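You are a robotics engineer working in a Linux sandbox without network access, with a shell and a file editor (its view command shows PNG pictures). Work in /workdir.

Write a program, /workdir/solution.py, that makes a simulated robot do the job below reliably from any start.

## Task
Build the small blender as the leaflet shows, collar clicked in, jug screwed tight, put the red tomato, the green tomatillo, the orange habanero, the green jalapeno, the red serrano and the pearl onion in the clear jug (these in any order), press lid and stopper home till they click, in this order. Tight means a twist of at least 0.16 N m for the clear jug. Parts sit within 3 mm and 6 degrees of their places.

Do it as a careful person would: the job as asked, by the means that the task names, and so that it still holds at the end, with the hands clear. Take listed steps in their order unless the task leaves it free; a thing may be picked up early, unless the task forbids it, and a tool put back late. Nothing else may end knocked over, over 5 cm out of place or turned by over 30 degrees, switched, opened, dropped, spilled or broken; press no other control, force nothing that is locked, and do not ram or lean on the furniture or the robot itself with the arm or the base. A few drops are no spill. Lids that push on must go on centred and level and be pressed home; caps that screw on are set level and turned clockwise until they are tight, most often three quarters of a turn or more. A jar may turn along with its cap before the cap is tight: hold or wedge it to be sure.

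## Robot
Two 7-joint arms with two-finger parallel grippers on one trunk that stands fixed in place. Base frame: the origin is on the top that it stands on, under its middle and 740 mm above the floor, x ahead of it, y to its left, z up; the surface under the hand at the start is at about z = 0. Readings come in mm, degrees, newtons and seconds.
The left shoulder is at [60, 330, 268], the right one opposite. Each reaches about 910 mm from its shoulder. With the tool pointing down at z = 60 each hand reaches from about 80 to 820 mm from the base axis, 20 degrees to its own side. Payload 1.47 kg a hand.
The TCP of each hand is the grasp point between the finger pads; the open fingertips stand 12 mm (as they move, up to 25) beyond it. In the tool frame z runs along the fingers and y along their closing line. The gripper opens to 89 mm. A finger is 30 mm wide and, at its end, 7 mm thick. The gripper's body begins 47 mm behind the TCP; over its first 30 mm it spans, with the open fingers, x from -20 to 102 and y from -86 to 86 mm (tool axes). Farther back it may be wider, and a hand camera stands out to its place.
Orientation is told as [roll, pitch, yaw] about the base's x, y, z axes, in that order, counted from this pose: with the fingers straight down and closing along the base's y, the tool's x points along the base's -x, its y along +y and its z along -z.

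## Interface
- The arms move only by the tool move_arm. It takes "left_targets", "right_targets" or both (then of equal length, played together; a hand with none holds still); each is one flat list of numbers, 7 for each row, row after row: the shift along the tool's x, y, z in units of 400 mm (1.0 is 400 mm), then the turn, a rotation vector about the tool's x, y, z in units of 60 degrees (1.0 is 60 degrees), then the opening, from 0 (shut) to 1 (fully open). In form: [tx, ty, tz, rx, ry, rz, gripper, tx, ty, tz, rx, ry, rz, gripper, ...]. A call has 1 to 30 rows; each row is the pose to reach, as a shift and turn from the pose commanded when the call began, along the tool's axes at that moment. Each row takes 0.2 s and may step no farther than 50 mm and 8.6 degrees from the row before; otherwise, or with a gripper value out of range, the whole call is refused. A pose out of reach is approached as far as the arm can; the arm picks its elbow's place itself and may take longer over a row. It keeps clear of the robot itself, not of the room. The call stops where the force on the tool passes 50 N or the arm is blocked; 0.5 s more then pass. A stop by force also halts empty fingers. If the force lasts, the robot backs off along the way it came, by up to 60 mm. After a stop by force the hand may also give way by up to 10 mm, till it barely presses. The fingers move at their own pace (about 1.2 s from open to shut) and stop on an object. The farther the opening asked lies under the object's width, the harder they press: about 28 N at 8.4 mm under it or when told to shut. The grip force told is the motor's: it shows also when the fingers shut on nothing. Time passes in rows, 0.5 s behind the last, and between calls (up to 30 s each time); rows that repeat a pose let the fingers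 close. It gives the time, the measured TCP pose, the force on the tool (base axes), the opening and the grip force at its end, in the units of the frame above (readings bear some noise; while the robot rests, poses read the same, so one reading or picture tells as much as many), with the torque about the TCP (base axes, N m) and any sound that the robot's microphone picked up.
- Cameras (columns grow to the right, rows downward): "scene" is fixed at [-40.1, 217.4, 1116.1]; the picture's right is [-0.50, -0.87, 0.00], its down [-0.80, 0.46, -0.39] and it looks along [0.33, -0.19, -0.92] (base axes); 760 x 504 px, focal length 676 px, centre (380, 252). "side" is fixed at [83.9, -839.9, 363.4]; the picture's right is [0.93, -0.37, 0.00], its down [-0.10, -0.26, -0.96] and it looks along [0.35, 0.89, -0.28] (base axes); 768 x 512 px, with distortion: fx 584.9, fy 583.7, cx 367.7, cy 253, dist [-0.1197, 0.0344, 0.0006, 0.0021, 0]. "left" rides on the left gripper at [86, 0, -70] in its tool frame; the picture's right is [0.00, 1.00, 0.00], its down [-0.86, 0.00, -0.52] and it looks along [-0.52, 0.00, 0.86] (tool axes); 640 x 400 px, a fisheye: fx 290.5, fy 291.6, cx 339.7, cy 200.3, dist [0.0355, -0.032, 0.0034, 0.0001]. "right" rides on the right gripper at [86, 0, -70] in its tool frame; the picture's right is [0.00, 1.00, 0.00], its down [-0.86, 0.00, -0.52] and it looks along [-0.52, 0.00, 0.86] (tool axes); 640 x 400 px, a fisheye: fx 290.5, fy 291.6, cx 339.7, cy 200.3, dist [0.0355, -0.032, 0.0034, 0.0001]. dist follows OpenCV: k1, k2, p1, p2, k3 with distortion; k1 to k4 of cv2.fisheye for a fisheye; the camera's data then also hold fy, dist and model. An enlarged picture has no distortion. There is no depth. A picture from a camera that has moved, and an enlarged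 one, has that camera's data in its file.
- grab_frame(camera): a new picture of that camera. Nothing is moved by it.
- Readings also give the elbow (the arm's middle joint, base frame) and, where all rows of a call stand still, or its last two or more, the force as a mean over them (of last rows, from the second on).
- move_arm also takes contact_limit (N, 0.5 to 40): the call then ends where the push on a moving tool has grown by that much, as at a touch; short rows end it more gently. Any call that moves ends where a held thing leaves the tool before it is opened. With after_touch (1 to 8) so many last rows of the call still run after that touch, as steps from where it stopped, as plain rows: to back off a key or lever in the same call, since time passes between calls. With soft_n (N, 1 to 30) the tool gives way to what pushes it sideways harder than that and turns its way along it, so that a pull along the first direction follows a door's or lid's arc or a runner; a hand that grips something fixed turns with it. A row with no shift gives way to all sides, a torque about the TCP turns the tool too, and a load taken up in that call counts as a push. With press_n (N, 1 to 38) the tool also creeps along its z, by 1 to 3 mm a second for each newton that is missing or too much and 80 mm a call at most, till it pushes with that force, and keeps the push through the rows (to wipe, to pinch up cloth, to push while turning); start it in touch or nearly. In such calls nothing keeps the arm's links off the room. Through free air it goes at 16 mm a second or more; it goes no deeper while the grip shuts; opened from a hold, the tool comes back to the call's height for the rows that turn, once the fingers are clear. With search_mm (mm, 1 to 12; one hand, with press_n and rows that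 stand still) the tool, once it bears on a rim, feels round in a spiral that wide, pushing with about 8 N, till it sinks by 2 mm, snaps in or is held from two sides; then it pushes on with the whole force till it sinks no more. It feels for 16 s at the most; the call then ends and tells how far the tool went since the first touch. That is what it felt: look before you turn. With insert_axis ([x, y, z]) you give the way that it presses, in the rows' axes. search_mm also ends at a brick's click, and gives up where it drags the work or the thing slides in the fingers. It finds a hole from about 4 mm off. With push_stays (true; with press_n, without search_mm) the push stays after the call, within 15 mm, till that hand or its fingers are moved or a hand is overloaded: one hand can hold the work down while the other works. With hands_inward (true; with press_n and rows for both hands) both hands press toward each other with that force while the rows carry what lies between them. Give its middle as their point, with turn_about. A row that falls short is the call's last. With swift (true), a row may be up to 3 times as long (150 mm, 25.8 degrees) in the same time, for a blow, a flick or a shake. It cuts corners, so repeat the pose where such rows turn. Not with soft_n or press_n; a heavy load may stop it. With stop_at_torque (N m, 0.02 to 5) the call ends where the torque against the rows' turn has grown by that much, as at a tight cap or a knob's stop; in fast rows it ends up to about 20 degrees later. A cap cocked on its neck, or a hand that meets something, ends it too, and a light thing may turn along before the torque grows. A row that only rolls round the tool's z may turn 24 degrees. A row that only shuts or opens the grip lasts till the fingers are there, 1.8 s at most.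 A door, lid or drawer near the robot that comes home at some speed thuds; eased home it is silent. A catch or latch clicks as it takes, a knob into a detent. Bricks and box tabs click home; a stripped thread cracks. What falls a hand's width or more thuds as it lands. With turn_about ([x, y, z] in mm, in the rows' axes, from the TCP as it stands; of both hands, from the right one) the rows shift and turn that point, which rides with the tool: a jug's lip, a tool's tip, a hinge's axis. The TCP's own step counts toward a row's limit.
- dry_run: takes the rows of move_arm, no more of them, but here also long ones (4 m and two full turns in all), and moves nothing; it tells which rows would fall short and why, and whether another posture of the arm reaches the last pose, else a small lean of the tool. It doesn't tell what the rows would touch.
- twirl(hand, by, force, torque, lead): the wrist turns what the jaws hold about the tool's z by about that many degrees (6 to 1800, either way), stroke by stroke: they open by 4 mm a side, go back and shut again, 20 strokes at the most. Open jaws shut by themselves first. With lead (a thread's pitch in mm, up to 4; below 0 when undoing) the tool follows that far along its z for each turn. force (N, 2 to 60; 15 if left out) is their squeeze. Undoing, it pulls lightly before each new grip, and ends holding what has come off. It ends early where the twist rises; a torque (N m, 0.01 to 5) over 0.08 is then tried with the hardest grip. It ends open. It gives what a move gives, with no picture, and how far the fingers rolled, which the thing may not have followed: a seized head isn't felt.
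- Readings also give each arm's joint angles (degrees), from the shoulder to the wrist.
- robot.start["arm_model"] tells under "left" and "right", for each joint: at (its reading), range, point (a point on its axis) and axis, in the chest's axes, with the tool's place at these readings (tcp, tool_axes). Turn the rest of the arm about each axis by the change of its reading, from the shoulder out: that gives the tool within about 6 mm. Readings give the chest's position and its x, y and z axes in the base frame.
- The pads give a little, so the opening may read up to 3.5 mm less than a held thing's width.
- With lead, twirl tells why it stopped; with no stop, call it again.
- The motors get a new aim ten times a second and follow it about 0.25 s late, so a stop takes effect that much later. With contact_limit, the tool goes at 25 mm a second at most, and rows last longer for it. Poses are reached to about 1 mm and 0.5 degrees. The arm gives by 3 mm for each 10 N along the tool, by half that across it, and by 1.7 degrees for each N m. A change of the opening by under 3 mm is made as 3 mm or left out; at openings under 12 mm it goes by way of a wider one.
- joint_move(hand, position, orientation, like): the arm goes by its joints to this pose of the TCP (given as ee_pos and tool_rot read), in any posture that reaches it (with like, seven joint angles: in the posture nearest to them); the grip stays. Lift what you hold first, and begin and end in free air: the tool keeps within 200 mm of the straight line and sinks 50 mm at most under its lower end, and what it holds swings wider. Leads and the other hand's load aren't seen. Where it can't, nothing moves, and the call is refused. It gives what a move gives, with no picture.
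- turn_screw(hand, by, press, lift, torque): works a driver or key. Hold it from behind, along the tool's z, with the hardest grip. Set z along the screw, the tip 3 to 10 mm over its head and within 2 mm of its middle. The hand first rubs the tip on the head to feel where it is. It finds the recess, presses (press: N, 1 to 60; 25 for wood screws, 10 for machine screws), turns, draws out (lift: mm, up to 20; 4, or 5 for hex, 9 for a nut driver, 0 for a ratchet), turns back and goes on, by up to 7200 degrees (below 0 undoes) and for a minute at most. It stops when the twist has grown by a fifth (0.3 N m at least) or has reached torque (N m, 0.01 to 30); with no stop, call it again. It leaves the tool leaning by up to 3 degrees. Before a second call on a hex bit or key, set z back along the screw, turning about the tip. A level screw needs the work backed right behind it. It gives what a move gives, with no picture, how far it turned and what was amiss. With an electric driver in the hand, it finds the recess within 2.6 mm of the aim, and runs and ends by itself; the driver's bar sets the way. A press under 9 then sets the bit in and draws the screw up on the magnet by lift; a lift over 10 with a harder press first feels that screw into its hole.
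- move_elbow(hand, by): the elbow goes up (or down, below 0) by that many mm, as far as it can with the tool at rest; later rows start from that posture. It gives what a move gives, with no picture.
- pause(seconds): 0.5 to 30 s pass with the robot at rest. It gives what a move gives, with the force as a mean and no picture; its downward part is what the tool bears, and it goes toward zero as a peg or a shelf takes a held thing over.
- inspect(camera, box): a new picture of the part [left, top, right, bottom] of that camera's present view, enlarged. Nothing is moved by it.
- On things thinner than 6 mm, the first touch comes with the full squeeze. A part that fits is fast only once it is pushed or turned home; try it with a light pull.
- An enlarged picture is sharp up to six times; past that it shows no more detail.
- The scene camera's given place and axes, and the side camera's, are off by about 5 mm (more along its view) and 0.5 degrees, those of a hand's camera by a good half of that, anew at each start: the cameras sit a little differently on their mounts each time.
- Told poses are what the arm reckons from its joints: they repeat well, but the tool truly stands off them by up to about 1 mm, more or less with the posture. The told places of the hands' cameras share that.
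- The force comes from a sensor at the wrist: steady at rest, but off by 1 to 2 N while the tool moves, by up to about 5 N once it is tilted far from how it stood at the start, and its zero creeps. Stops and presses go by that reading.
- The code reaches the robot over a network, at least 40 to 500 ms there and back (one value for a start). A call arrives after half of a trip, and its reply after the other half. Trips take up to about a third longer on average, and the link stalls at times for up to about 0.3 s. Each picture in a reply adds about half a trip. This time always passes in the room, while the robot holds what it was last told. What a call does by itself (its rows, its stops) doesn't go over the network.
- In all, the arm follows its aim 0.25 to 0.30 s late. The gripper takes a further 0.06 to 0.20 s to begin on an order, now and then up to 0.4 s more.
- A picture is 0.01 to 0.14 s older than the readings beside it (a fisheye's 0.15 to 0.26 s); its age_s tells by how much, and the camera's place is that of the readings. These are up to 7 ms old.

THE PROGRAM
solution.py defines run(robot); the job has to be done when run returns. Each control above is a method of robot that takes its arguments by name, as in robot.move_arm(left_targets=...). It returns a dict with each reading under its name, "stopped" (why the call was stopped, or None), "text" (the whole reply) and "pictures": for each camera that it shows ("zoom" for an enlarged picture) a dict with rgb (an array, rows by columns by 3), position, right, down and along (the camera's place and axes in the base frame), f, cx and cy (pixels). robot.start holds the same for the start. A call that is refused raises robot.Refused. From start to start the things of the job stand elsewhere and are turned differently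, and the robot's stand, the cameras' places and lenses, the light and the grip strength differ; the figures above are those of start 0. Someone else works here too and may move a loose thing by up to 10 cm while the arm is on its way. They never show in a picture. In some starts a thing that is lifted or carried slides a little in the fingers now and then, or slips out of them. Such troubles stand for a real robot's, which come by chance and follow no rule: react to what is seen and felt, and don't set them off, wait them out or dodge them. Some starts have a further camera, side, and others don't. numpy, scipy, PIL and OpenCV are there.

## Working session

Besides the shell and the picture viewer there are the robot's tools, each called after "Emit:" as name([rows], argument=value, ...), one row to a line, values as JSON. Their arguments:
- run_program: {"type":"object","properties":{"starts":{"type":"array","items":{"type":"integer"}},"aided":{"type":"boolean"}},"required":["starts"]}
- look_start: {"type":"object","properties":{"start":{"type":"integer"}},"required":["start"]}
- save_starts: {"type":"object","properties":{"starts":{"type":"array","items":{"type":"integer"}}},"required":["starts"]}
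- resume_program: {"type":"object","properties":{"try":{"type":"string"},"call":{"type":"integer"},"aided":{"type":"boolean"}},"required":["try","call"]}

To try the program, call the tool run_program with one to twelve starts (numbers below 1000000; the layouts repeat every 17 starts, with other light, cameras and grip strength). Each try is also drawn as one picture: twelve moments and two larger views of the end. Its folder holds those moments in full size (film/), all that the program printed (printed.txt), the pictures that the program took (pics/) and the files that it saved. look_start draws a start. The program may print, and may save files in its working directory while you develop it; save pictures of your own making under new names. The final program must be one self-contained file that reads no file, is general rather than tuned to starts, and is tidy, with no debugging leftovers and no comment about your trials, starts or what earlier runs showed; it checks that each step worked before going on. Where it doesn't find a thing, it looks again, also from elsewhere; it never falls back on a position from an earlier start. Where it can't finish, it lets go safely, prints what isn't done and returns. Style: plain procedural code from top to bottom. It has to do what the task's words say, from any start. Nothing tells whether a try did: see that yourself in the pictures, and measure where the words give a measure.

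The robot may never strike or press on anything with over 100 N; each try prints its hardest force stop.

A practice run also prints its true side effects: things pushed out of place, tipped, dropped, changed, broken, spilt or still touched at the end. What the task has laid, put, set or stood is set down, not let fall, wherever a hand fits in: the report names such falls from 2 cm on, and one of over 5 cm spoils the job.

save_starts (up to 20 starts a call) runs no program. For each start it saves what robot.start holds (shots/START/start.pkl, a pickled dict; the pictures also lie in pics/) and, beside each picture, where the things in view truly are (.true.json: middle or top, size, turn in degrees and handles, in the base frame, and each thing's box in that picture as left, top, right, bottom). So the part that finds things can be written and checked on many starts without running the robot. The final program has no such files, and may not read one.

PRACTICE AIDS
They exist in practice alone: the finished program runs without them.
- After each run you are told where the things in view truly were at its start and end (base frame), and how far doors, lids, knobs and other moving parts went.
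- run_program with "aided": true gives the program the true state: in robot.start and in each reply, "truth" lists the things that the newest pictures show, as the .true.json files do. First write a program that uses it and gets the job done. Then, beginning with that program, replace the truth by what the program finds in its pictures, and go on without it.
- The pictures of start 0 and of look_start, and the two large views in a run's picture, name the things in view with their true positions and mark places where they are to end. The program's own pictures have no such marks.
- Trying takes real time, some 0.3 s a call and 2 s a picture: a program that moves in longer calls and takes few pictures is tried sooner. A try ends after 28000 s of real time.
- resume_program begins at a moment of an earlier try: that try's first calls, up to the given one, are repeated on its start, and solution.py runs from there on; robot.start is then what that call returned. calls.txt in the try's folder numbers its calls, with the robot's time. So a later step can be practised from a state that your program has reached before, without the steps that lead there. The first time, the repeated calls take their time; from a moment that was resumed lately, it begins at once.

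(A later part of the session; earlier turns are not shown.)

View /workdir/runs/051_start172/film.png

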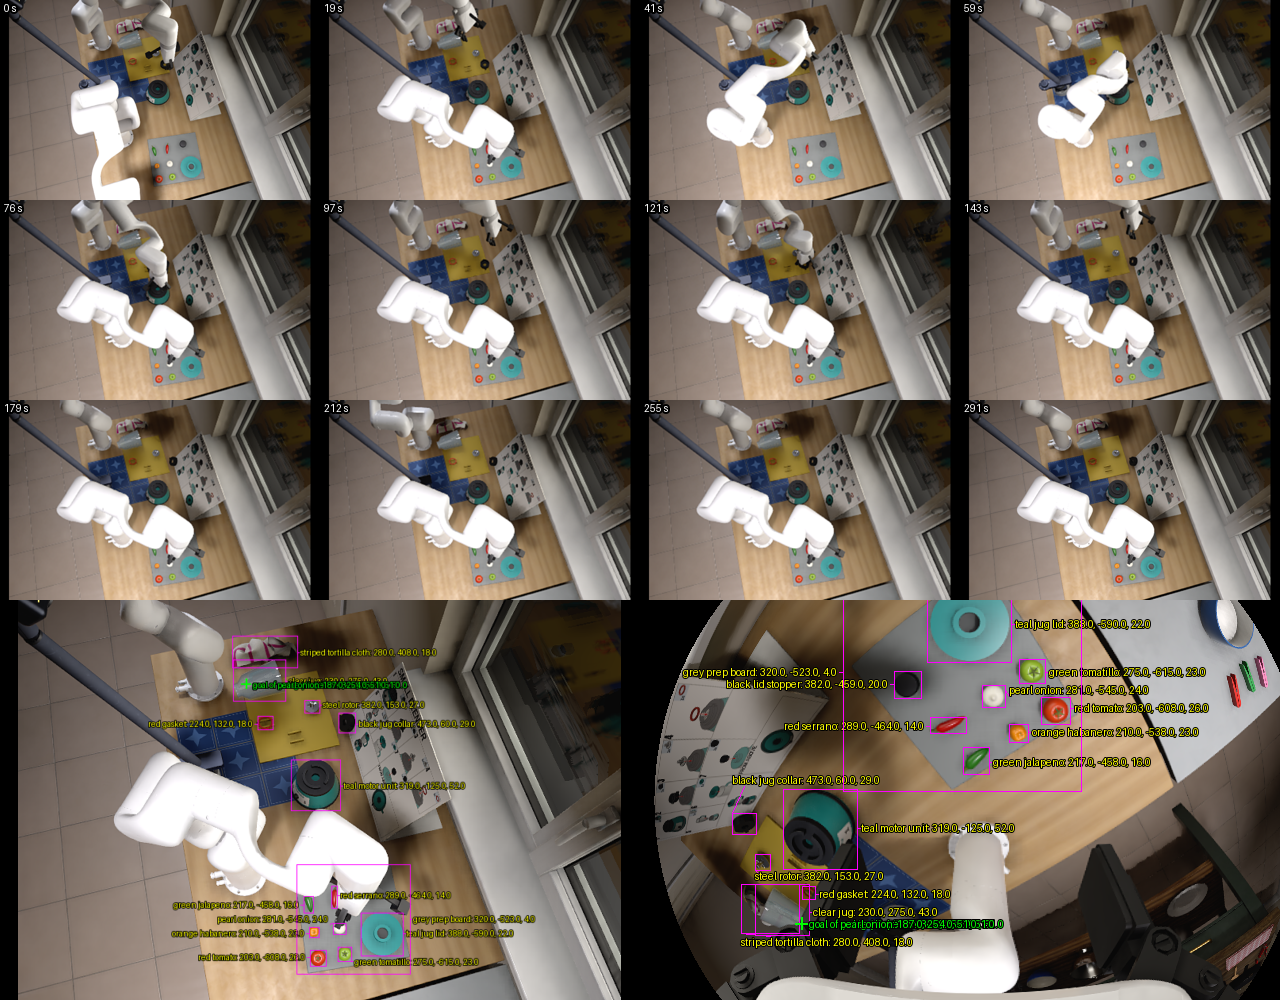

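```bash
cd /workdir && cat src/a_base.py
```

```text
"""Builds the small blender, fills it with the vegetables and closes it.

Lengths are in mm, angles in degrees and forces in N. A pose is a 4 x 4 matrix.
A part's own frame has its origin in the middle of its foot and z along its axis.
"""
import cv2
import numpy as np
from scipy import ndimage, optimize
from scipy.spatial.transform import Rotation

HANDS = ("left", "right")
X, Y, Z = np.eye(3)
FULL_OPENING = 88.8
TRAVEL_HEIGHT = 400
TABLE_DEPTH = 715
VEGETABLES = ("tomato", "tomatillo", "onion", "habanero", "jalapeno", "serrano")

# Cylinders round each thing, for keeping clear of it: x of the axis, radius, foot, top.
BULK = {
    "motor": [(0, 80, 0, 50), (0, 62, 0, 92), (0, 38, 0, 104)],
    "collar": [(0, 38, 0, 8), (0, 29, 0, 20)],
    "rotor": [(0, 24, 0, 20), (0, 7, 0, 37)],
    "gasket": [(0, 24, 0, 4)],
    "jug": [(0, 25, 0, 20), (0, 46, 25, 80), (0, 52, 80, 149), (70, 12, 50, 141), (88, 9, 50, 141)],
    "lid": [(0, 57, 0, 13), (0, 23, 0, 28)],
    "stopper": [(0, 19, 0, 24)],
    "tomato": [(0, 21, 0, 36)],
    "tomatillo": [(0, 19, 0, 31)],
    "onion": [(0, 17, 0, 31)],
    "habanero": [(0, 15, 0, 30)],
    "jalapeno": [(-15, 11, 0, 20), (0, 11, 0, 20), (15, 11, 0, 20)],
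    "serrano": [(-17, 9, 0, 16), (0, 9, 0, 16), (17, 9, 0, 16)],
}

state = {}
things = {}


class Trouble(Exception):
    """The job can't be carried on."""


class Slipped(Exception):
    """A hand has lost what it held."""


# ---------------------------------------------------------------- geometry

def unit(vector):
    return vector / np.linalg.norm(vector, axis=-1, keepdims=True)


def apart(point, another):
    """The level distance between two points."""
    return np.linalg.norm(point[:2] - another[:2])


def wrap(angle, period=360):
    return (angle + period / 2) % period - period / 2


def bearing(vector):
    return np.degrees(np.arctan2(vector[..., 1], vector[..., 0]))


def slant(pose):
    """The angle between a pose's z and the vertical."""
    return np.degrees(np.arccos(np.clip(pose[2, 2], -1, 1)))


def shift(*by):
    pose = np.eye(4)
    pose[:3, 3] = np.hstack(by)
    return pose


def turn(axis, angle=1):
    pose = np.eye(4)
    pose[:3, :3] = Rotation.from_rotvec(np.multiply(axis, angle), degrees=True).as_matrix()
    return pose


def placed(pose, position):
    return shift(position - pose[:3, 3]) @ pose


def carry(pose, points):
    return np.asarray(points) @ pose[:3, :3].T + pose[:3, 3]


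def relative(origin, pose):
    return np.linalg.inv(origin) @ pose


def rotation_of(pose):
    return Rotation.from_matrix(pose[..., :3, :3]).as_rotvec(degrees=True)


def between(start, end, share):
    step = relative(start, end)
    return start @ shift(share * step[:3, 3]) @ turn(rotation_of(step), share)


def downward(heading, pitch=0):
    """Fingers down, the camera's side toward heading; pitch swings the tips to that side."""
    return turn(Z, heading) @ turn(Y, -pitch) @ turn(X, 180)


def tip_reach(opening):
    """How far the fingertips stand beyond the TCP."""
    return np.sqrt(55 ** 2 - (opening / 2 - 8.9) ** 2) - 30


# ---------------------------------------------------------------- robot calls

def call(name, **arguments):
    reply = getattr(state["robot"], name)(**arguments)
    if "left_ee_pos" in reply:
        state["reading"] = reply
        state["heard"] += str(reply.get("heard") or "")
        for hand in HANDS:
            if state["held"][hand]:
                keep_hold(hand)
    return reply


def other(hand):
    return HANDS[hand == "left"]


def read(hand, name):
    return np.array(state["reading"][f"{hand}_{name}"], float)


def tool(hand):
    pose = shift(read(hand, "ee_pos"))
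    angles = Rotation.from_euler("xyz", read(hand, "tool_rot"), degrees=True)
    pose[:3, :3] = angles.as_matrix() @ np.diag([-1.0, 1, -1])
    return pose


def force(hand):
    return read(hand, "mean force" if f"{hand}_mean force" in state["reading"] else "contact_force")


def row(hand, step, opening=None):
    opening = state["opening"][hand] if opening is None else opening
    return [*step[:3, 3] / 400, *rotation_of(step) / 60, np.clip(opening / FULL_OPENING, 0, 1)]


def play(hand, rows, **options):
    """Runs the rows; true if they ran to their end."""
    reply = call("move_arm", **{f"{hand}_targets": np.ravel(rows).tolist()}, **options)
    return not reply["stopped"] and "out of reach" not in reply["text"]


def move(hand, goal, pace=40, hold=0, **options):
    """Moves the tool straight to a pose, at most pace mm a row."""
    step = relative(tool(hand), goal)
    count = int(max(np.linalg.norm(step[:3, 3]) / pace, np.linalg.norm(rotation_of(step)) / 7)) + 1
    if count + hold > 30:
        halfway = between(tool(hand), goal, 0.5)
        return move(hand, halfway, pace, **options) and move(hand, goal, pace, hold, **options)
    shares = np.minimum(np.arange(1, count + hold + 1) / count, 1)
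    return play(hand, [row(hand, between(np.eye(4), step, share)) for share in shares], **options)


def nudge(hand, by, **options):
    return move(hand, shift(by) @ tool(hand), **options)


def settle(hand, goal, within=0.3, pace=15):
    """Moves to a pose and works off what friction in the joints leaves, at the foot of a held thing or at the TCP."""
    point = state["held"][hand][1][:3, 3] if state["held"][hand] else np.zeros(3)
    for count in range(6):
        miss = carry(goal, point) - carry(tool(hand), point)
        if count and np.linalg.norm(miss) < within:
            break
        if not move(hand, goal if count < 2 else shift(miss) @ tool(hand), pace, hold=1):
            return False
    return True


def touch(hand, goal, limit=3):
    """Creeps to a pose until the tool meets something; true if it did."""
    for _ in range(8):
        before = tool(hand)[:3, 3]
        if move(hand, goal, 4, contact_limit=limit):
            return False
        if np.linalg.norm(goal[:3, 3] - before) - np.linalg.norm(goal[:3, 3] - tool(hand)[:3, 3]) < 1:
            break
    return True


def wait(hand, rows=3, **options):
    return play(hand, [row(hand, np.eye(4))] * rows, **options)


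def set_opening(hand, opening):
    state["opening"][hand] = opening
    wait(hand, 1)
    return float(read(hand, "grip_width"))


# ---------------------------------------------------------------- planning

def shoulder(hand):
    return np.add(state["arms"][hand]["point"][0], read_chest())


def read_chest():
    return np.array(state["reading"]["chest position"])


def arm_frames(hand, joints):
    """Tool poses, and the joints' places and axes, for an array of postures."""
    arm = state["arms"][hand]
    pose = np.tile(shift(read_chest()), (len(joints), 1, 1))
    points, axes = np.zeros((2, len(joints), 7, 3))
    for i, (point, axis) in enumerate(zip(np.array(arm["point"]), unit(np.array(arm["axis"])))):
        points[:, i] = pose[:, :3, :3] @ point + pose[:, :3, 3]
        axes[:, i] = pose[:, :3, :3] @ axis
        swing = Rotation.from_rotvec(np.outer(joints[:, i] - arm["at"][i], axis), degrees=True)
        pose[:, :3, :3] = pose[:, :3, :3] @ swing.as_matrix()
        pose[:, :3, 3] = points[:, i] - pose[:, :3, :3] @ point
    end = shift(arm["tcp"])
    end[:3, :3] = np.transpose(arm["tool_axes"])
    return pose @ end, points, axes


def plain_postures(hand, poses):
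    """Elbow-up postures from which to start the search for the poses."""
    side = 1 if hand == "right" else -1
    azimuth = bearing(poses[:, :3, 3] - 200 * poses[:, :3, 2] - shoulder(hand))
    heading = np.degrees(np.arctan2(poses[:, 1, 0] + poses[:, 0, 1], poses[:, 0, 0] - poses[:, 1, 1]))
    joints = np.tile([0.0, 0, 0, 110, 0, 70, 0], (len(poses), 1))
    joints[:, 0] = side * azimuth
    joints[:, 6] = np.clip(side * wrap(azimuth - heading), -160, 160)
    return joints


def solve_postures(hand, poses, joints):
    """Damped inverse kinematics; gives the postures and how far each misses its pose."""
    low, high = np.transpose(state["arms"][hand]["range"])
    for count in range(24):
        now, points, axes = arm_frames(hand, joints)
        miss = np.hstack([poses[:, :3, 3] - now[:, :3, 3], 3.5 * rotation_of(poses @ np.linalg.inv(now))])
        size = np.linalg.norm(miss, axis=1)
        effect = np.dstack([np.cross(axes, now[:, None, :3, 3] - points), 200 * axes])
        inverse = effect @ np.linalg.inv(effect.transpose(0, 2, 1) @ effect + 100 * np.eye(6))
        relax = np.radians(joints) * [0, 0, -0.3, 0, -0.1, 0, 0] * (count < 16)
        wanted = miss * np.minimum(1, 150 / (size + 1e-6))[:, None] - np.einsum("nj,njk->nk", relax, effect)
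        joints = np.clip(joints + np.degrees(relax + np.einsum("njk,nk->nj", inverse, wanted)), low + 3, high - 3)
    return joints, size


def load_balls(hand):
    """Balls round what a hand holds, in its tool's frame."""
    if not state["held"][hand]:
        return np.zeros((0, 4))
    name, held = state["held"][hand]
    return np.array([(*carry(held, (x, 0, (foot + top) / 2)), max(radius, (top - foot) / 2))
                     for x, radius, foot, top in BULK[name]])


def hand_balls(opening):
    """Balls round the fingers, the gripper, its camera and the wrist: x, y, z, radius."""
    tip, half = tip_reach(opening), opening / 2
    balls = [(x, half + 3.5, tip - 4, 4) for x in (-11, 0, 11)]
    balls += [(x, half + 7, tip - z, 8) for x in (-7, 7) for z in (20, 36)]
    balls += [(0, 41 + 0.31 * opening, z, 17) for z in (-42, -68)] + [(0, 18, -92, 38)]
    balls += [(x, -y, z, radius) for x, y, z, radius in balls]
    return np.array(balls + [(85, 0, -78, 27), (50, 0, -110, 22), (0, 0, -150, 46), (0, 0, -205, 50)])


def clearance(balls, ignore=()):
    """The least gap between each set of balls and the table or the things on it."""
    centres, radii = balls[..., :3], balls[..., 3]
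    gaps = np.where(radii > 5, np.minimum(centres[..., 2], TABLE_DEPTH - centres[..., 0]), np.inf)
    for name in things.keys() - set(ignore):
        x, y, z = np.moveaxis(carry(np.linalg.inv(things[name]), centres), -1, 0)
        if name == "leaflet":
            gaps = np.minimum(gaps, np.max([0.58 * z - 0.81 * x, abs(y) - 220, z - 265], axis=0) - 10)
        for middle, radius, foot, top in BULK.get(name, []):
            out, over = np.hypot(x - middle, y) - radius, np.maximum(z - top, foot - z)
            gap = np.hypot(np.maximum(out, 0), np.maximum(over, 0)) + np.minimum(np.maximum(out, over), 0)
            gaps = np.minimum(gaps, gap)
    return (gaps - radii).min(-1)


def above(hand, pose, height=TRAVEL_HEIGHT, farthest=560):
    """The pose raised to travelling height, at a distance from the shoulder that suits the arm."""
    outward = (pose[:3, 3] - 200 * pose[:3, 2] - shoulder(hand)) * [1, 1, 0]
    distance = np.linalg.norm(outward)
    inward = outward * (np.clip(distance, 260, farthest) / distance - 1)
    return shift(inward + Z * max(0, height - pose[2, 3])) @ pose


def option(hand, path, opening, cost=0, **notes):
    return dict(hand=hand, path=path, opening=opening, cost=cost + state["handicap"][hand], **notes)


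def dearness(way):
    """A ranked way's cost, raised where the hand has tried before, most of all if turned alike."""
    steps = [relative(way["path"][-1], tried["path"][-1]) for tried in state["tried"] if tried["hand"] == way["hand"]]
    return way["total"] + sum(2 + 10 * np.exp(-np.sum(rotation_of(step) ** 2) / 35 ** 2)
                              for step in steps if np.linalg.norm(step[:3, 3]) < 110)


def arm_balls(hand, joints, balls):
    """Balls round the hand and then the forearm, for an array of postures with the hand's balls for each."""
    poses, points, _ = arm_frames(hand, joints)
    centres = np.einsum("nij,nbj->nbi", poses[:, :3, :3], balls[..., :3]) + poses[:, None, :3, 3]
    forearm = np.linspace(points[:, 3], points[:, 4], 4, axis=1)
    return np.hstack([np.dstack([centres, balls[..., 3]]), np.insert(forearm, 3, 58, axis=2)])


def gap_between(balls, others):
    """The least gap between each set of balls and the others."""
    distances = np.linalg.norm(balls[..., None, :3] - others[:, :3], axis=-1)
    return (distances - balls[..., 3:] - others[:, 3]).min((-1, -2))


def column(hand, radius, top):
    return np.array([(*shoulder(hand)[:2], height, radius) for height in range(top, 0, -40)])


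def arm_now(hand):
    return arm_balls(hand, read(hand, "joint angles")[None], hand_balls(state["opening"][hand])[None])[0]


def room_taken(hand):
    """Balls round an arm that the other must keep out of; an arm that isn't at work will be parked."""
    balls = column(hand, 125, 450)
    return np.vstack([balls, arm_now(hand) + [0, 0, 0, 50]]) if state["busy"] == hand else balls


def rank(options, ignore=()):
    """Sorts ways through a path of poses by posture and clearance, and drops those that won't do."""
    for hand in HANDS:
        own = [way for way in options if way["hand"] == hand]
        if not own:
            continue
        paths = np.array([way["path"] for way in own])
        balls = np.array([hand_balls(way["opening"]) for way in own])
        low, high = np.transpose(state["arms"][hand]["range"])
        joints = plain_postures(hand, paths[:, 0])
        worst, tightest = np.zeros(len(own)), np.full(len(own), np.inf)
        for i, poses in enumerate(paths.transpose(1, 0, 2, 3)):
            joints, miss = solve_postures(hand, poses, joints)
            if i == 0:
                first = joints
            arm = arm_balls(hand, joints, balls)
            tightest = np.min([tightest, clearance(arm, ignore), gap_between(arm, room_taken(other(hand))),
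                               gap_between(arm[:, :-4], column(hand, 70, 330))], axis=0)
            margin = np.minimum(joints - low, high - joints)
            stretch = np.linalg.norm(arm[:, -1, :3] - shoulder(hand), axis=1)
            strain = ((np.maximum(14 - margin, 0) / 6) ** 2).sum(1) + (np.maximum(stretch - 520, 0) / 70) ** 2
            strain += (joints[:, 2] / 35) ** 2 + (joints[:, 4] / 100) ** 2 + (joints[:, 6] / 85) ** 4
            strain += (np.maximum(20 - joints[:, 5], 0) / 20) ** 2
            worst = np.maximum(worst, np.where(miss < 1.5, strain, np.inf))
        for way, strain, gap, joints in zip(own, worst, tightest, first):
            way["joints"] = joints
            way["total"] = way["cost"] + strain + (max(18 - gap, 0) / 6) ** 2 if gap > 0 else np.inf
    return sorted((way for way in options if way["total"] < np.inf), key=dearness)


def rise(hand, height=TRAVEL_HEIGHT):
    """Goes up to travelling height, the first stretch straight."""
    if tool(hand)[2, 3] < height - 60:
        nudge(hand, Z * min(110, height - 60 - tool(hand)[2, 3]))
    if tool(hand)[2, 3] < height - 25:
        move(hand, above(hand, tool(hand), height))


def is_clear(hand, start, end):
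    """Whether the hand and its load keep clear of the room and of the other arm between two postures."""
    balls = np.vstack([hand_balls(state["opening"][hand]), load_balls(hand)])
    balls = arm_balls(hand, np.linspace(start, end, 16), np.tile(balls, (16, 1, 1)))
    margins = (clearance(balls[:, :-4]), 15), (gap_between(balls, arm_now(other(hand))), 0)
    return all(min(gaps) >= min(wanted, gaps[0], gaps[-1]) for gaps, wanted in margins)


def swing(hand, pose, joints):
    """Goes by the joints to a pose in free air; false if the way isn't clear or the robot can't."""
    if not is_clear(hand, read(hand, "joint angles"), joints):
        return False
    angles = Rotation.from_matrix(pose[:3, :3] @ np.diag([-1.0, 1, -1])).as_euler("xyz", degrees=True)
    try:
        call("joint_move", hand=hand, position=pose[:3, 3].tolist(), orientation=angles.tolist(), like=joints.tolist())
    except state["robot"].Refused:
        return False
    return np.linalg.norm(tool(hand)[:3, 3] - pose[:3, 3]) < 10


def parking_place(hand):
    heading = 40 if hand == "left" else -40
    return placed(downward(heading), shoulder(hand) + carry(turn(Z, heading), [310, 0, 130]))


def travel(hand, pose, joints):
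    """Swings to a pose, if need be by way of one that is higher and nearer to the shoulder, or of the parking place."""
    if swing(hand, pose, joints):
        return True
    postures = read(hand, "joint angles") + np.outer((0.5, 0.2, 0.8), joints - read(hand, "joint angles"))
    vias = [above(hand, via, TRAVEL_HEIGHT + 50, 330) for via in arm_frames(hand, postures)[0]]
    vias = np.array([*vias, parking_place(hand)])
    postures = np.vstack([postures, plain_postures(hand, vias[-1:])])
    for via, posture, miss in zip(vias, *solve_postures(hand, vias, postures)):
        if miss < 1.5 and is_clear(hand, posture, joints) and swing(hand, via, posture):
            return swing(hand, pose, joints)
    return False


def park(hand):
    """Takes a hand out to its own side, clear of the work."""
    pose = parking_place(hand)
    if np.linalg.norm(tool(hand)[:3, 3] - pose[:3, 3]) > 30:
        rise(hand)
        travel(hand, pose, solve_postures(hand, pose[None], plain_postures(hand, pose[None]))[0][0])


def reaches(hand, path):
    """Asks the robot whether the hand gets through the path from where it is."""
    rows = [row(hand, relative(tool(hand), pose)) for pose in path]
    reply = call("dry_run", **{f"{hand}_targets": np.ravel(rows).tolist()})
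    return not reply.get(f"{hand} hand would fall short")


def start_on(options, ignore=()):
    """Brings a hand to the start of the best way that the robot can follow, and gives that way."""
    ways = rank(options, ignore)
    for _ in range(min(8, len(ways))):
        way = ways.pop(0)
        hand, path = way["hand"], way["path"]
        if state["busy"] != other(hand):
            park(other(hand))
        rise(hand, min(TRAVEL_HEIGHT, path[0][2, 3]))
        if travel(hand, path[0], way["joints"]) and (len(path) == 1 or reaches(hand, path[1:])):
            return way
        state["tried"].append(way)
        ways.sort(key=dearness)
    return None


def begin(robot):
    things.clear()
    state.update(robot=robot, reading=robot.start, arms=robot.start["arm_model"], heard="", built=["motor"],
                 missed=[], tried=[], busy=None, tabs=1, held=dict.fromkeys(HANDS), handicap=dict.fromkeys(HANDS, 50),
                 opening=dict.fromkeys(HANDS, FULL_OPENING), mount=dict.fromkeys(HANDS, np.eye(4)))
    state["lens"] = {hand: as_view(robot.start["pictures"][hand], hand) for hand in HANDS}
```

```bash
cd /workdir && cat src/f_pick.py
```

```text
# ---------------------------------------------------------------- picking up

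# How high on a thing the fingertips go, its width there, and the opening to come with.
GRIPS = {
    "motor": (94.5, 76, FULL_OPENING),
    "collar": (13, 58, 72), "rotor": (26, 13, 30), "gasket": (-5, 5.7, 14), "jug": (0, 9.3, 36),
    "lid": (14, 45.3, 62), "stopper": (13, 37, 54), "tomato": (3, 39.5, 60), "tomatillo": (3, 34.6, 56),
    "onion": (3, 33, 54), "habanero": (2, 27.3, 50), "jalapeno": (1, 19.6, 44), "serrano": (1, 14.6, 40),
}


def grips(name):
    """The tool poses, in a thing's frame, by which it can be held, each with a cost.

    The jug is pinched by its rim, the gasket by its wall with the fingers' corners down between the ribs.
    """
    height, width, _ = GRIPS[name]
    if name == "jug":
        return [(turn(Z, around) @ shift(48, 0, 149) @ turn(Y, 6.5) @ shift(0, 0, -4) @ turn(X, lean) @ downward(heading),
                 ((abs(lean) - 45) / 10) ** 2 + 3 * (lean * heading > 0))
                for around in range(40, 321, 10) for lean in (-55, -45, -35, 35, 45, 55) for heading in (90, -90)]
    if name == "gasket":
        on_ribs = things[name][2, 3] > 11
        return [(turn(Z, heading) @ shift(0, side * 21.3, height) @ downward(0, pitch) @ shift(15, 0, -tip_reach(width)),
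                 (45 - pitch) / 5 + 20 * (on_ribs and heading % 180 > 0))
                for heading in range(0, 360, 20) for side in (1, -1) for pitch in (35, 45)]
    headings = (0, 180) if name in ("jalapeno", "serrano") else range(0, 360, 15)
    lift, corner = (0.22, 0) if name in VEGETABLES else (0.07, 10)
    return [(shift(0, 0, height + lift * abs(pitch)) @ downward(heading, pitch)
             @ shift(np.clip(pitch / 2, -corner, corner), 0, -tip_reach(width)), abs(pitch) / 2.5)
            for heading in headings for pitch in (0, -10, 10, -20, 20, -30, 30)]


def way_in(name, grip):
    """The poses through which the tool comes to a grip: to look from, just short of it, and the grip."""
    pose = things[name] @ grip
    near = pose @ shift(0, 0, -45) if name == "jug" else shift(22 * things[name][:3, 2]) @ pose
    return [shift(0, 0, 80 if name == "jug" else 48) @ near, near, pose]


def ways_to_grip(name):
    """The ways to a thing, dearer where the hand would then have a hard time at the blender."""
    choices = [(grip, cost) for grip, cost in grips(name) if (things[name] @ grip)[2, 2] < -0.35]
    options = []
    for hand in HANDS:
        for grip, cost in choices:
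            path = way_in(name, grip)
            askew = 0 if name == "jug" else 60 * path[-1][2, 1] ** 2
            options.append(option(hand, [above(hand, path[0]), *path], GRIPS[name][2], cost + askew, grip=grip))
    options = rank(options, [name])
    options = [way for hand in HANDS for way in [way for way in options if way["hand"] == hand][:6]]
    for way in options:
        onward = rank(ways_to_seat(name, way["hand"], np.linalg.inv(way["grip"])), [name, *state["built"]])
        way["cost"] += onward[0]["total"] if onward else np.inf
    return options


def steady_grip(hand):
    """Waits until the fingers are at rest, and gives their force."""
    readings = []
    for _ in range(8):
        wait(hand, 2)
        readings.append((read(hand, "grip_width"), read(hand, "grasp_force")))
        if len(readings) > 2 and all(np.ptp(readings[-3:], axis=0) < (0.7, 1.5)):
            break
    return np.mean(readings[-3:], axis=0)[1]


def squeeze_gently(hand, width):
    """Closes on soft food of about that width until it is just held; a step under 3 mm needs a run-up."""
    opening = width + 1.5
    for _ in range(7):
        if state["opening"][hand] - opening < 3.1:
            set_opening(hand, opening + 5)
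        set_opening(hand, opening)
        pressure = steady_grip(hand)
        if pressure > 3.3:
            break
        opening -= 3.2 if pressure < 0.7 and opening > width else max(0.5, (5 - pressure) / 2.5)


def has_hold(hand, name):
    if name in VEGETABLES:
        return read(hand, "grasp_force") > 2
    return abs(read(hand, "grip_width") - GRIPS[name][1]) < (4.5 if name == "jug" else 3)


def hangs_loose(name, hand):
    """Whether the hand has the jug and its rim has slid out to the fingertips."""
    return name == "jug" and read(hand, "grip_width") < GRIPS[name][1] - 1.6


def keep_hold(hand):
    """Closes further on food that has settled in the fingers, and raises Slipped if the hand is empty."""
    load = state["held"][hand]
    if load[0] in VEGETABLES and read(hand, "grasp_force") < 1.5:
        state["held"][hand] = None
        set_opening(hand, state["opening"][hand] - 3.1)
        state["held"][hand] = load
    if read(hand, "grasp_force") < 1.5 or read(hand, "grip_width") < 2:
        raise Slipped


def take(name, hand, grip):
    """From above a thing, goes down, grips it and lifts it; true if the hand then has it."""
    height, width, opening = GRIPS[name]
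    set_opening(hand, opening)
    _, near, pose = way_in(name, grip)
    if not settle(hand, near, 0.5):
        return False
    if name in VEGETABLES:
        touch(hand, shift(0, 0, -height - 16) @ pose)
        ground = tool(hand)[2, 3] - pose[2, 3] + 8 + height + tip_reach(width) - tip_reach(opening)
        if ground > 13:
            return False
        move(hand, shift(0, 0, ground - 8) @ pose, hold=1)
        squeeze_gently(hand, width)
    else:
        if touch(hand, pose) and np.linalg.norm((tool(hand) - pose)[:3, 3]) > {"jug": 8, "gasket": 7.5}.get(name, 3):
            return False
        set_opening(hand, 0)
    if not has_hold(hand, name):
        return False
    state["origin"] = tool(hand)
    if not (nudge(hand, 15 * Z, pace=5) and has_hold(hand, name)):
        touch(hand, state["origin"])
        return False
    state["held"][hand] = name, relative(state["origin"], things.pop(name))
    nudge(hand, 110 * Z, pace=20)
    return True


def let_go(hand, opening):
    state["held"][hand] = None
    set_opening(hand, opening)


def back_off(name, hand):
    """Lets go of a thing, or of nothing after a miss, and takes the hand up."""
    let_go(hand, GRIPS[name][2])
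    withdraw(hand)


def withdraw(hand):
    """Backs the empty hand out along its fingers and opens it in free air."""
    move(hand, tool(hand) @ shift(0, 0, -60), 15)
    rise(hand)
    set_opening(hand, FULL_OPENING)


def pick_up(name):
    """Finds a thing and lifts it; gives the hand that holds it."""
    for _ in range(6):
        locate(name)
        way = start_on(ways_to_grip(name), [name])
        if not way:
            continue
        hand = way["hand"]
        state["tried"].append(way)
        if move(hand, way["path"][1]) and sight_closely(name, hand):
            grip = min((grip for grip, _ in grips(name)),
                       key=lambda grip: np.linalg.norm((things[name] @ grip - way["path"][-1]) * [50, 50, 50, 1]))
            if take(name, hand, grip):
                return hand
        state["missed"].append((name, middle_of(name)))
        back_off(name, hand)
    raise Trouble(f"the {name} couldn't be picked up")


def put_back(hand):
    """Sets what a hand still holds down where it came from."""
    name, held = state["held"][hand]
    hover = shift(0, 0, 40) @ state["origin"]
    try:
        if start_on([option(hand, [above(hand, hover), hover], GRIPS[name][1])]):
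            move(hand, hover)
        touch(hand, placed(tool(hand), [*tool(hand)[:2, 3], state["origin"][2, 3] - 5]))
    except Slipped:
        print(f"The {name} slipped out of the hand.")
    things[name] = state["origin"] @ held
    back_off(name, hand)


def awkwardness(pose):
    """By how much a place is too near to one of the shoulders or too far from it."""
    distances = [apart(pose[:, 3], shoulder(hand)) for hand in HANDS]
    return max(250 - min(distances), max(distances) - 650, 0)


def slide_back(hands):
    """If the motor unit has been put where the arms can't work on it, slides it by its socket to where it stood."""
    if awkwardness(things["motor"]) < awkwardness(state["stand"]) + 15:
        return
    by = shift((state["stand"] - things["motor"])[:2, 3], 0)
    if np.linalg.norm(by[:3, 3]) > 150 or "jug" in state["built"]:
        return
    options = []
    for grip, cost in grips("motor"):
        _, near, pose = way_in("motor", grip)
        cost += 20 * (pose[:3, 0] @ unit(by[:3, 3])) ** 2
        options += [option(hand, [above(hand, near), near, pose, by @ pose], FULL_OPENING, cost) for hand in hands]
    way = start_on(options, state["built"])
    if not way:
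        return
    hand, (_, near, pose, _) = way["hand"], way["path"]
    if settle(hand, near, 0.5) and not touch(hand, pose):
        if abs(set_opening(hand, 0) - GRIPS["motor"][1]) < 5:
            move(hand, by @ shift(0, 0, 2) @ tool(hand), 5)
            nudge(hand, -2 * Z)
            move_blender(tool(hand)[:3, 3] - pose[:3, 3])
        set_opening(hand, FULL_OPENING)
    withdraw(hand)
    find_blender([hand])
```

```bash
cd /workdir && cat src/e_sight.py
```

```text
# ---------------------------------------------------------------- measuring things where they lie

def tipped(angle, count):
    """No tilt, and a tilt by that angle in each of count directions."""
    return [np.eye(4)] + [turn(carry(turn(Z, way), X), angle) for way in np.arange(count) * 360 / count]


def resting_poses(name, place):
    """The poses in which a part may rest at a spotted place."""
    x, y = place[:2, 3]
    if name == "jug":
        return [shift(x, y, 54) @ turn(Z, bearing(place[:3, 0]) + yaw) @ turn(Y, lean) @ turn(Z, roll) @ shift(0, 0, -75)
                for yaw in range(-15, 16, 3) for lean in (85, 90) for roll in (-60, 60)]
    feet, tilts = {"motor": ((0, -6, 6), tipped(0, 0)), "rotor": ((7,), tipped(30, 12)),
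                   "gasket": ((16, 8, 0), tipped(20, 8))}.get(name, ((8, 0), tipped(7, 6)))
    return [shift(x, y, foot + 12) @ tilt @ shift(0, 0, -12) for tilt in tilts for foot in feet]


def measure(name, poses, view, reach=15, rise=4):
    """A part's pose from its edges, starting from the first and the likeliest of the poses, and its support."""
    lean = {"motor": 0.3, "blender": 0.3, "collar": 4, "rotor": 4, "gasket": 3, "jug": 3}.get(name, 1.5)
    spread = [3, 3, rise, lean, lean, 6 if name == "jug" else 0.01]
    coarse = 1.6 if name == "jug" else 1
    starts = [search_edges(name, pose, view, reach * coarse, max(1.5, reach / 30) * coarse) for pose in poses]
    starts = starts[:1] + sorted(starts[1:], key=lambda start: -start[0])[:7]
    fits = [fit_edges(name, pose, [view], spread, 2.5 * coarse) for _, pose in starts]
    return max(fits, key=lambda fit: fit[1] - 0.008 * min(slant(fit[0]), 20 if name == "gasket" else 10))


def find_tabs(view, belief):
    """Turns the collar's pose to where its tabs show, by their edges and by having the colour of its rim.

    The belief tells how well earlier pictures bore out each degree of half a turn.
    """
    def colours(points):
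        return sample(softened(view, 1.3), project(view, carry(pose, points)))

    pose = things["collar"] @ turn(Z, -bearing(things["collar"][:3, 0]))
    rim = np.median(colours(np.insert(oval(27), 2, 20, axis=1)[None]), axis=(0, 1))
    tabs = [(x, y, 7) for x in (-35, -32, 32, 35) for y in (-2, 2)]
    differences = colours([carry(turn(Z, yaw), tabs) for yaw in range(180)]) - rim
    alike = np.exp(-3 * np.linalg.norm(differences - 0.8 * differences.mean(-1, keepdims=True), axis=-1)).mean(1)
    edges = np.prod([find_slots(edge, pose, view) for edge in ("tab left", "tab right", "tab end")], axis=0)
    state["tabs"] = belief * (np.cbrt(edges) * alike + 0.02)
    things["collar"] = pose @ turn(Z, state["tabs"].argmax())


def note_pose(name, pose, view, belief):
    """Notes where a part lies, turned to the collar's tabs or to the ribs on which the gasket may rest."""
    things[name] = pose
    if name == "collar":
        find_tabs(view, belief)
    if name == "gasket":
        scores = ndimage.gaussian_filter1d(find_slots("ribs", pose, view), 7, mode="wrap")
        things[name] = pose @ turn(Z, scores.argmax())


def middle_of(name):
    return carry(things[name], Z * {"motor": 92, "jug": 75}.get(name, 12))


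def breadth(name):
    return 100 if name == "jug" else max(x + radius for x, radius, _, _ in BULK[name])


def borne_out(name, support):
    return support > {"motor": 0.6, "jug": 0.38}.get(name, 0.5)


def shows_handle(pose, view):
    """Whether the picture is teal where a jug in that pose has its handle."""
    points = np.vstack([np.linspace(start, end, 3) for start, end, *_ in MODELS["jug"]["tubes"]])
    level, fits = shades(sample(view["rgb"], project(view, carry(pose, points))[None]).astype(np.float32), "teal")
    return np.mean(fits * np.minimum(level, 1)) > 0.25


def promise(name, score, place):
    """A spotted place's score, less where the blender or the leaflet stands or where the thing was missed before."""
    misses = sum(thing == name and apart(point, place[:, 3]) < 25 for thing, point in state["missed"])
    on_blender = name != "motor" and "motor" in things and apart(place[:, 3], axis_point(0)) < 65
    x, y, _ = relative(things["leaflet"], place)[:3, 3] if name != "leaflet" and "leaflet" in things else -X
    return score - 0.1 * misses - (on_blender or (x > 0 and abs(y) < 250))


def sight(name, hand, point, reach):
    """Looks for a loose thing within reach of a point, from where the hand is; true if it was found."""
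    view = close_view(hand, point, reach + breadth(name) + 15)
    found = [(promise(name, score, place) - apart(place[:, 3], point) / 1000, place)
             for score, place in spot(name, [view], point, reach)]
    if name == "motor":
        found.append((1, search_edges(name, shift(point[:2], 0), view, reach, 2.5)[1]))
    for score, place in sorted(found, key=lambda item: -item[0])[:3]:
        if score < (0.5 if name in VEGETABLES and reach > 20 else 0.35):
            break
        if name in VEGETABLES:
            things[name] = placed(place, [*place[:2, 3], 8])
            return True
        pose, support = measure(name, resting_poses(name, place), view)
        if borne_out(name, support) and (name != "jug" or shows_handle(pose, view)):
            note_pose(name, pose, view, 1)
            return True
    return False


def sight_closely(name, hand):
    """Measures a thing from just above it; false if it isn't where it was."""
    if name in VEGETABLES:
        return sight(name, hand, middle_of(name), 15)
    view = close_view(hand, middle_of(name), breadth(name) + 22)
    others = [] if name == "jug" else resting_poses(name, shift(middle_of(name)))
    pose, support = measure(name, [things[name], *others], view, 7)
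    if not borne_out(name, support):
        return False
    note_pose(name, pose, view, state["tabs"])
    return True


def look_at(point, hands, distance, aside=0, lean=15):
    """Takes one of the hands to where its camera looks steeply down on a point; gives that hand."""
    options = [option(hand, [viewpoint(point, bearing(point - shoulder(hand)) + off, pitch, distance)], FULL_OPENING,
                      ((off - aside) / 40) ** 2 + ((pitch - lean) / 10) ** 2 + np.linalg.norm(point - shoulder(hand)) / 200)
               for hand in hands for off in range(-90, 91, 15) for pitch in (-5, 5, 15, 25)]
    way = start_on(options)
    return way and way["hand"]


def leads(name):
    """The places where a thing may lie, the likeliest first."""
    found = [(promise(name, score, place), place) for score, place in state["spotted"][name]]
    return [place for score, place in sorted(found, key=lambda item: -item[0]) if score > 0.25]


def assume(name):
    """Takes a thing that hasn't been seen from close by to lie at its likeliest place."""
    if name not in things and leads(name):
        things[name] = resting_poses(name, leads(name)[0])[0] if name in MODELS else leads(name)[0]


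def survey(aside=0):
    """Looks over the whole table and notes, for each thing, the places where it may lie."""
    views = []
    for hand, side in zip(HANDS, (1, -1)):
        for x, y in (390, 430), (210, 470), (270, 90):
            if look_at(np.array([x, side * y + aside, 0.0]), [hand], 540, aside):
                views.append(wide_view(hand))
    state["spotted"] = {name: spot(name, views, np.array([360, -60]), np.array([290, 760])) for name in LOOKS}
    assume("leaflet")


def locate(name):
    """Finds a loose thing: where it was last seen, where else it may be, and then by searching the table afresh."""
    for aside in 0, 50, -50:
        if aside:
            survey(aside)
        points = [middle_of(name)] if name in things and not aside else []
        points += [lead[:3, 3] for lead in leads(name)[:5] if not points or apart(lead[:3, 3], points[0]) > 60]
        for point in points:
            hand = look_at(point, HANDS, 420, aside)
            if hand and sight(name, hand, point, 110):
                return
    raise Trouble(f"the {name} wasn't found")


def calibrate(hand):
    """Finds how a camera truly sits on its hand, by viewing the motor from three sides; true if it worked."""
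    centre = middle_of("motor")
    outward = bearing(centre - shoulder(hand))
    options = []
    for lean in 0, 10, 20, -10:
        tilt = shift(centre) @ turn(carry(turn(Z, outward), Y), -lean) @ shift(-centre)
        for spread in 100, 80, 60:
            for off in -30, 0, 30:
                path = [tilt @ viewpoint(centre, outward + off + side * spread, 0, 155) for side in (-1, 0, 1)]
                options.append(option(hand, [above(hand, path[0]), *path], FULL_OPENING, abs(lean) / 8 + (100 - spread) / 8))
    way = start_on(options)
    views, poses, mount = [], [], state["mount"][hand]
    for pose in way["path"][1:] if way else []:
        move(hand, pose)
        views.append(close_view(hand, centre, 80))
        pose, support = measure("motor", resting_poses("motor", shift(centre)), views[-1])
        if not borne_out("motor", support):
            return False
        poses.append(pose)
    if not way or solve_mount(views, poses) > 0.8:
        state["mount"][hand] = mount
        return False
    poses = [measure("motor", [shift(*centre[:2], 0)], view)[0] for view in views]
    slots = sum(find_slots("slots", pose, view) for pose, view in zip(poses, views))
    things["motor"] = shift(*np.mean(poses, axis=0)[:2, 3], 0) @ turn(Z, slots.argmax())
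    return True


def axis_point(height):
    return np.array([*things["motor"][:2, 3], height])


def move_blender(by):
    things.update({part: shift(by[:2], 0) @ things[part] for part in state["built"] if part in things})


def sight_blender(hand, reach):
    """Measures the blender within reach of where it stood, and moves its parts there; gives the picture, if it shows."""
    MODELS["blender"] = blender_model()
    top, tall = MODELS["blender"]["rings"][0][1], "jug" in state["built"]
    view = close_view(hand, axis_point(top - 30 * tall), 70 + 25 * tall + reach)
    starts = [things["motor"], search_edges("blender", things["motor"], view, reach, 2.5)[1]]
    pose, support = measure("blender", starts, view, 4.5, 0.7)
    if support < 0.45:
        return None
    by = carry(pose, Z * top) - axis_point(top)
    if reach < 20 or np.linalg.norm(by[:2]) > 4:
        move_blender(by)
    return dict(view, top=carry(pose, Z * top))


def find_blender(hands):
    """Looks for the blender with one of the hands, which are empty, and measures it from close by; gives that hand."""
    height = 200 if "jug" in state["built"] else 100
    for aside in 0, 50, -50:
        hand = look_at(axis_point(height), hands, 360, aside)
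        if hand and sight_blender(hand, 120):
            if "collar" not in state["built"]:
                found = calibrate(hand)
            else:
                found = look_at(axis_point(height), [hand], height + 70, aside) and sight_blender(hand, 8)
            if found:
                return hand
    raise Trouble("the blender wasn't found again")


def sight_load(hand):
    """Measures how a part lies in the fingers."""
    name, held = state["held"][hand]
    view = close_view(hand, carry(tool(hand) @ held, 12 * Z), breadth(name) + 20)
    starts = [view["tool"] @ held, *(search_edges(name, shift(0, 0, -sunk) @ view["tool"] @ held, view, 15, 1.5)[1]
                                     for sunk in (0, 4, 8))]
    pose, support = measure(name, starts, view, 3, 2)
    if support > 0.35:
        state["held"][hand] = name, relative(view["tool"], pose)


def side_views(helper):
    """Two pictures of what hangs over the collar, from different sides, each set right by the collar's place in it."""
    views, headings = [], []
    for _ in range(4):
        options = [option(helper, [viewpoint(axis_point(150), heading, pitch, distance)], FULL_OPENING,
                          distance / 100 + sum(20 * np.cos(np.radians(heading - seen)) ** 4 for seen in headings),
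                          heading=heading)
                   for heading in range(0, 360, 15) for pitch in (-25, -35, 85) for distance in (260, 330)
                   if all(abs(wrap(heading - seen, 180)) > 35 for seen in headings)]
        way = start_on(options)
        blender = way and sight_blender(helper, 20)
        if blender:
            view = close_view(helper, axis_point(185), 105)
            views.append(dict(view, tool=shift(112 * Z - blender["top"]) @ view["tool"]))
            headings.append(way["heading"])
        elif way:
            state["tried"].append(way)
        park(helper)
        if len(views) == 2:
            break
    return [dict(view, tool=shift(axis_point(0)) @ view["tool"]) for view in views]


def locate_foot(pose, views):
    """The jug's pose with its foot where the sight lines to it cross, and how far they pass each other."""
    for reach, step in (9, 0.5), (3, 0.2):
        feet = np.array([search_edges("jug's foot", pose, view, reach, step)[1][:3, 3] for view in views])
        lines = unit(feet - [eye(view)[:3, 3] for view in views])
        across = np.eye(3) - lines[:, None] * lines[..., None]
        pose = placed(pose, np.linalg.solve(across.sum(0), np.einsum("nij,nj->i", across, feet)))
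    return pose, np.linalg.norm(np.einsum("nij,nj->ni", across, feet - pose[:3, 3]), axis=1).sum()


def sight_hanging_jug(hand):
    """The other hand measures how the held jug hangs over the collar; true if it could."""
    guess = tool(hand) @ state["held"][hand][1]
    things["jug"], state["busy"] = guess, hand
    try:
        views = side_views(other(hand))
    finally:
        del things["jug"]
        state["busy"] = None
    if len(views) < 2:
        return False
    starts = [guess @ shift(0, 0, 149) @ tilt @ shift(0, 0, -149) for tilt in tipped(2.5, 6) + tipped(6, 12)]
    pose, support = max((fit_edges("jug", start, views, [3, 3, 3, 3, 3, 6], 4) for start in starts), key=lambda fit: fit[1])
    pose, gap = locate_foot(pose, views)
    if support < 0.29 or gap > 1.5 or np.linalg.norm((pose - guess)[:3, 3]) > 30:
        return False
    state["held"][hand] = "jug", relative(tool(hand), pose)
    return True
```

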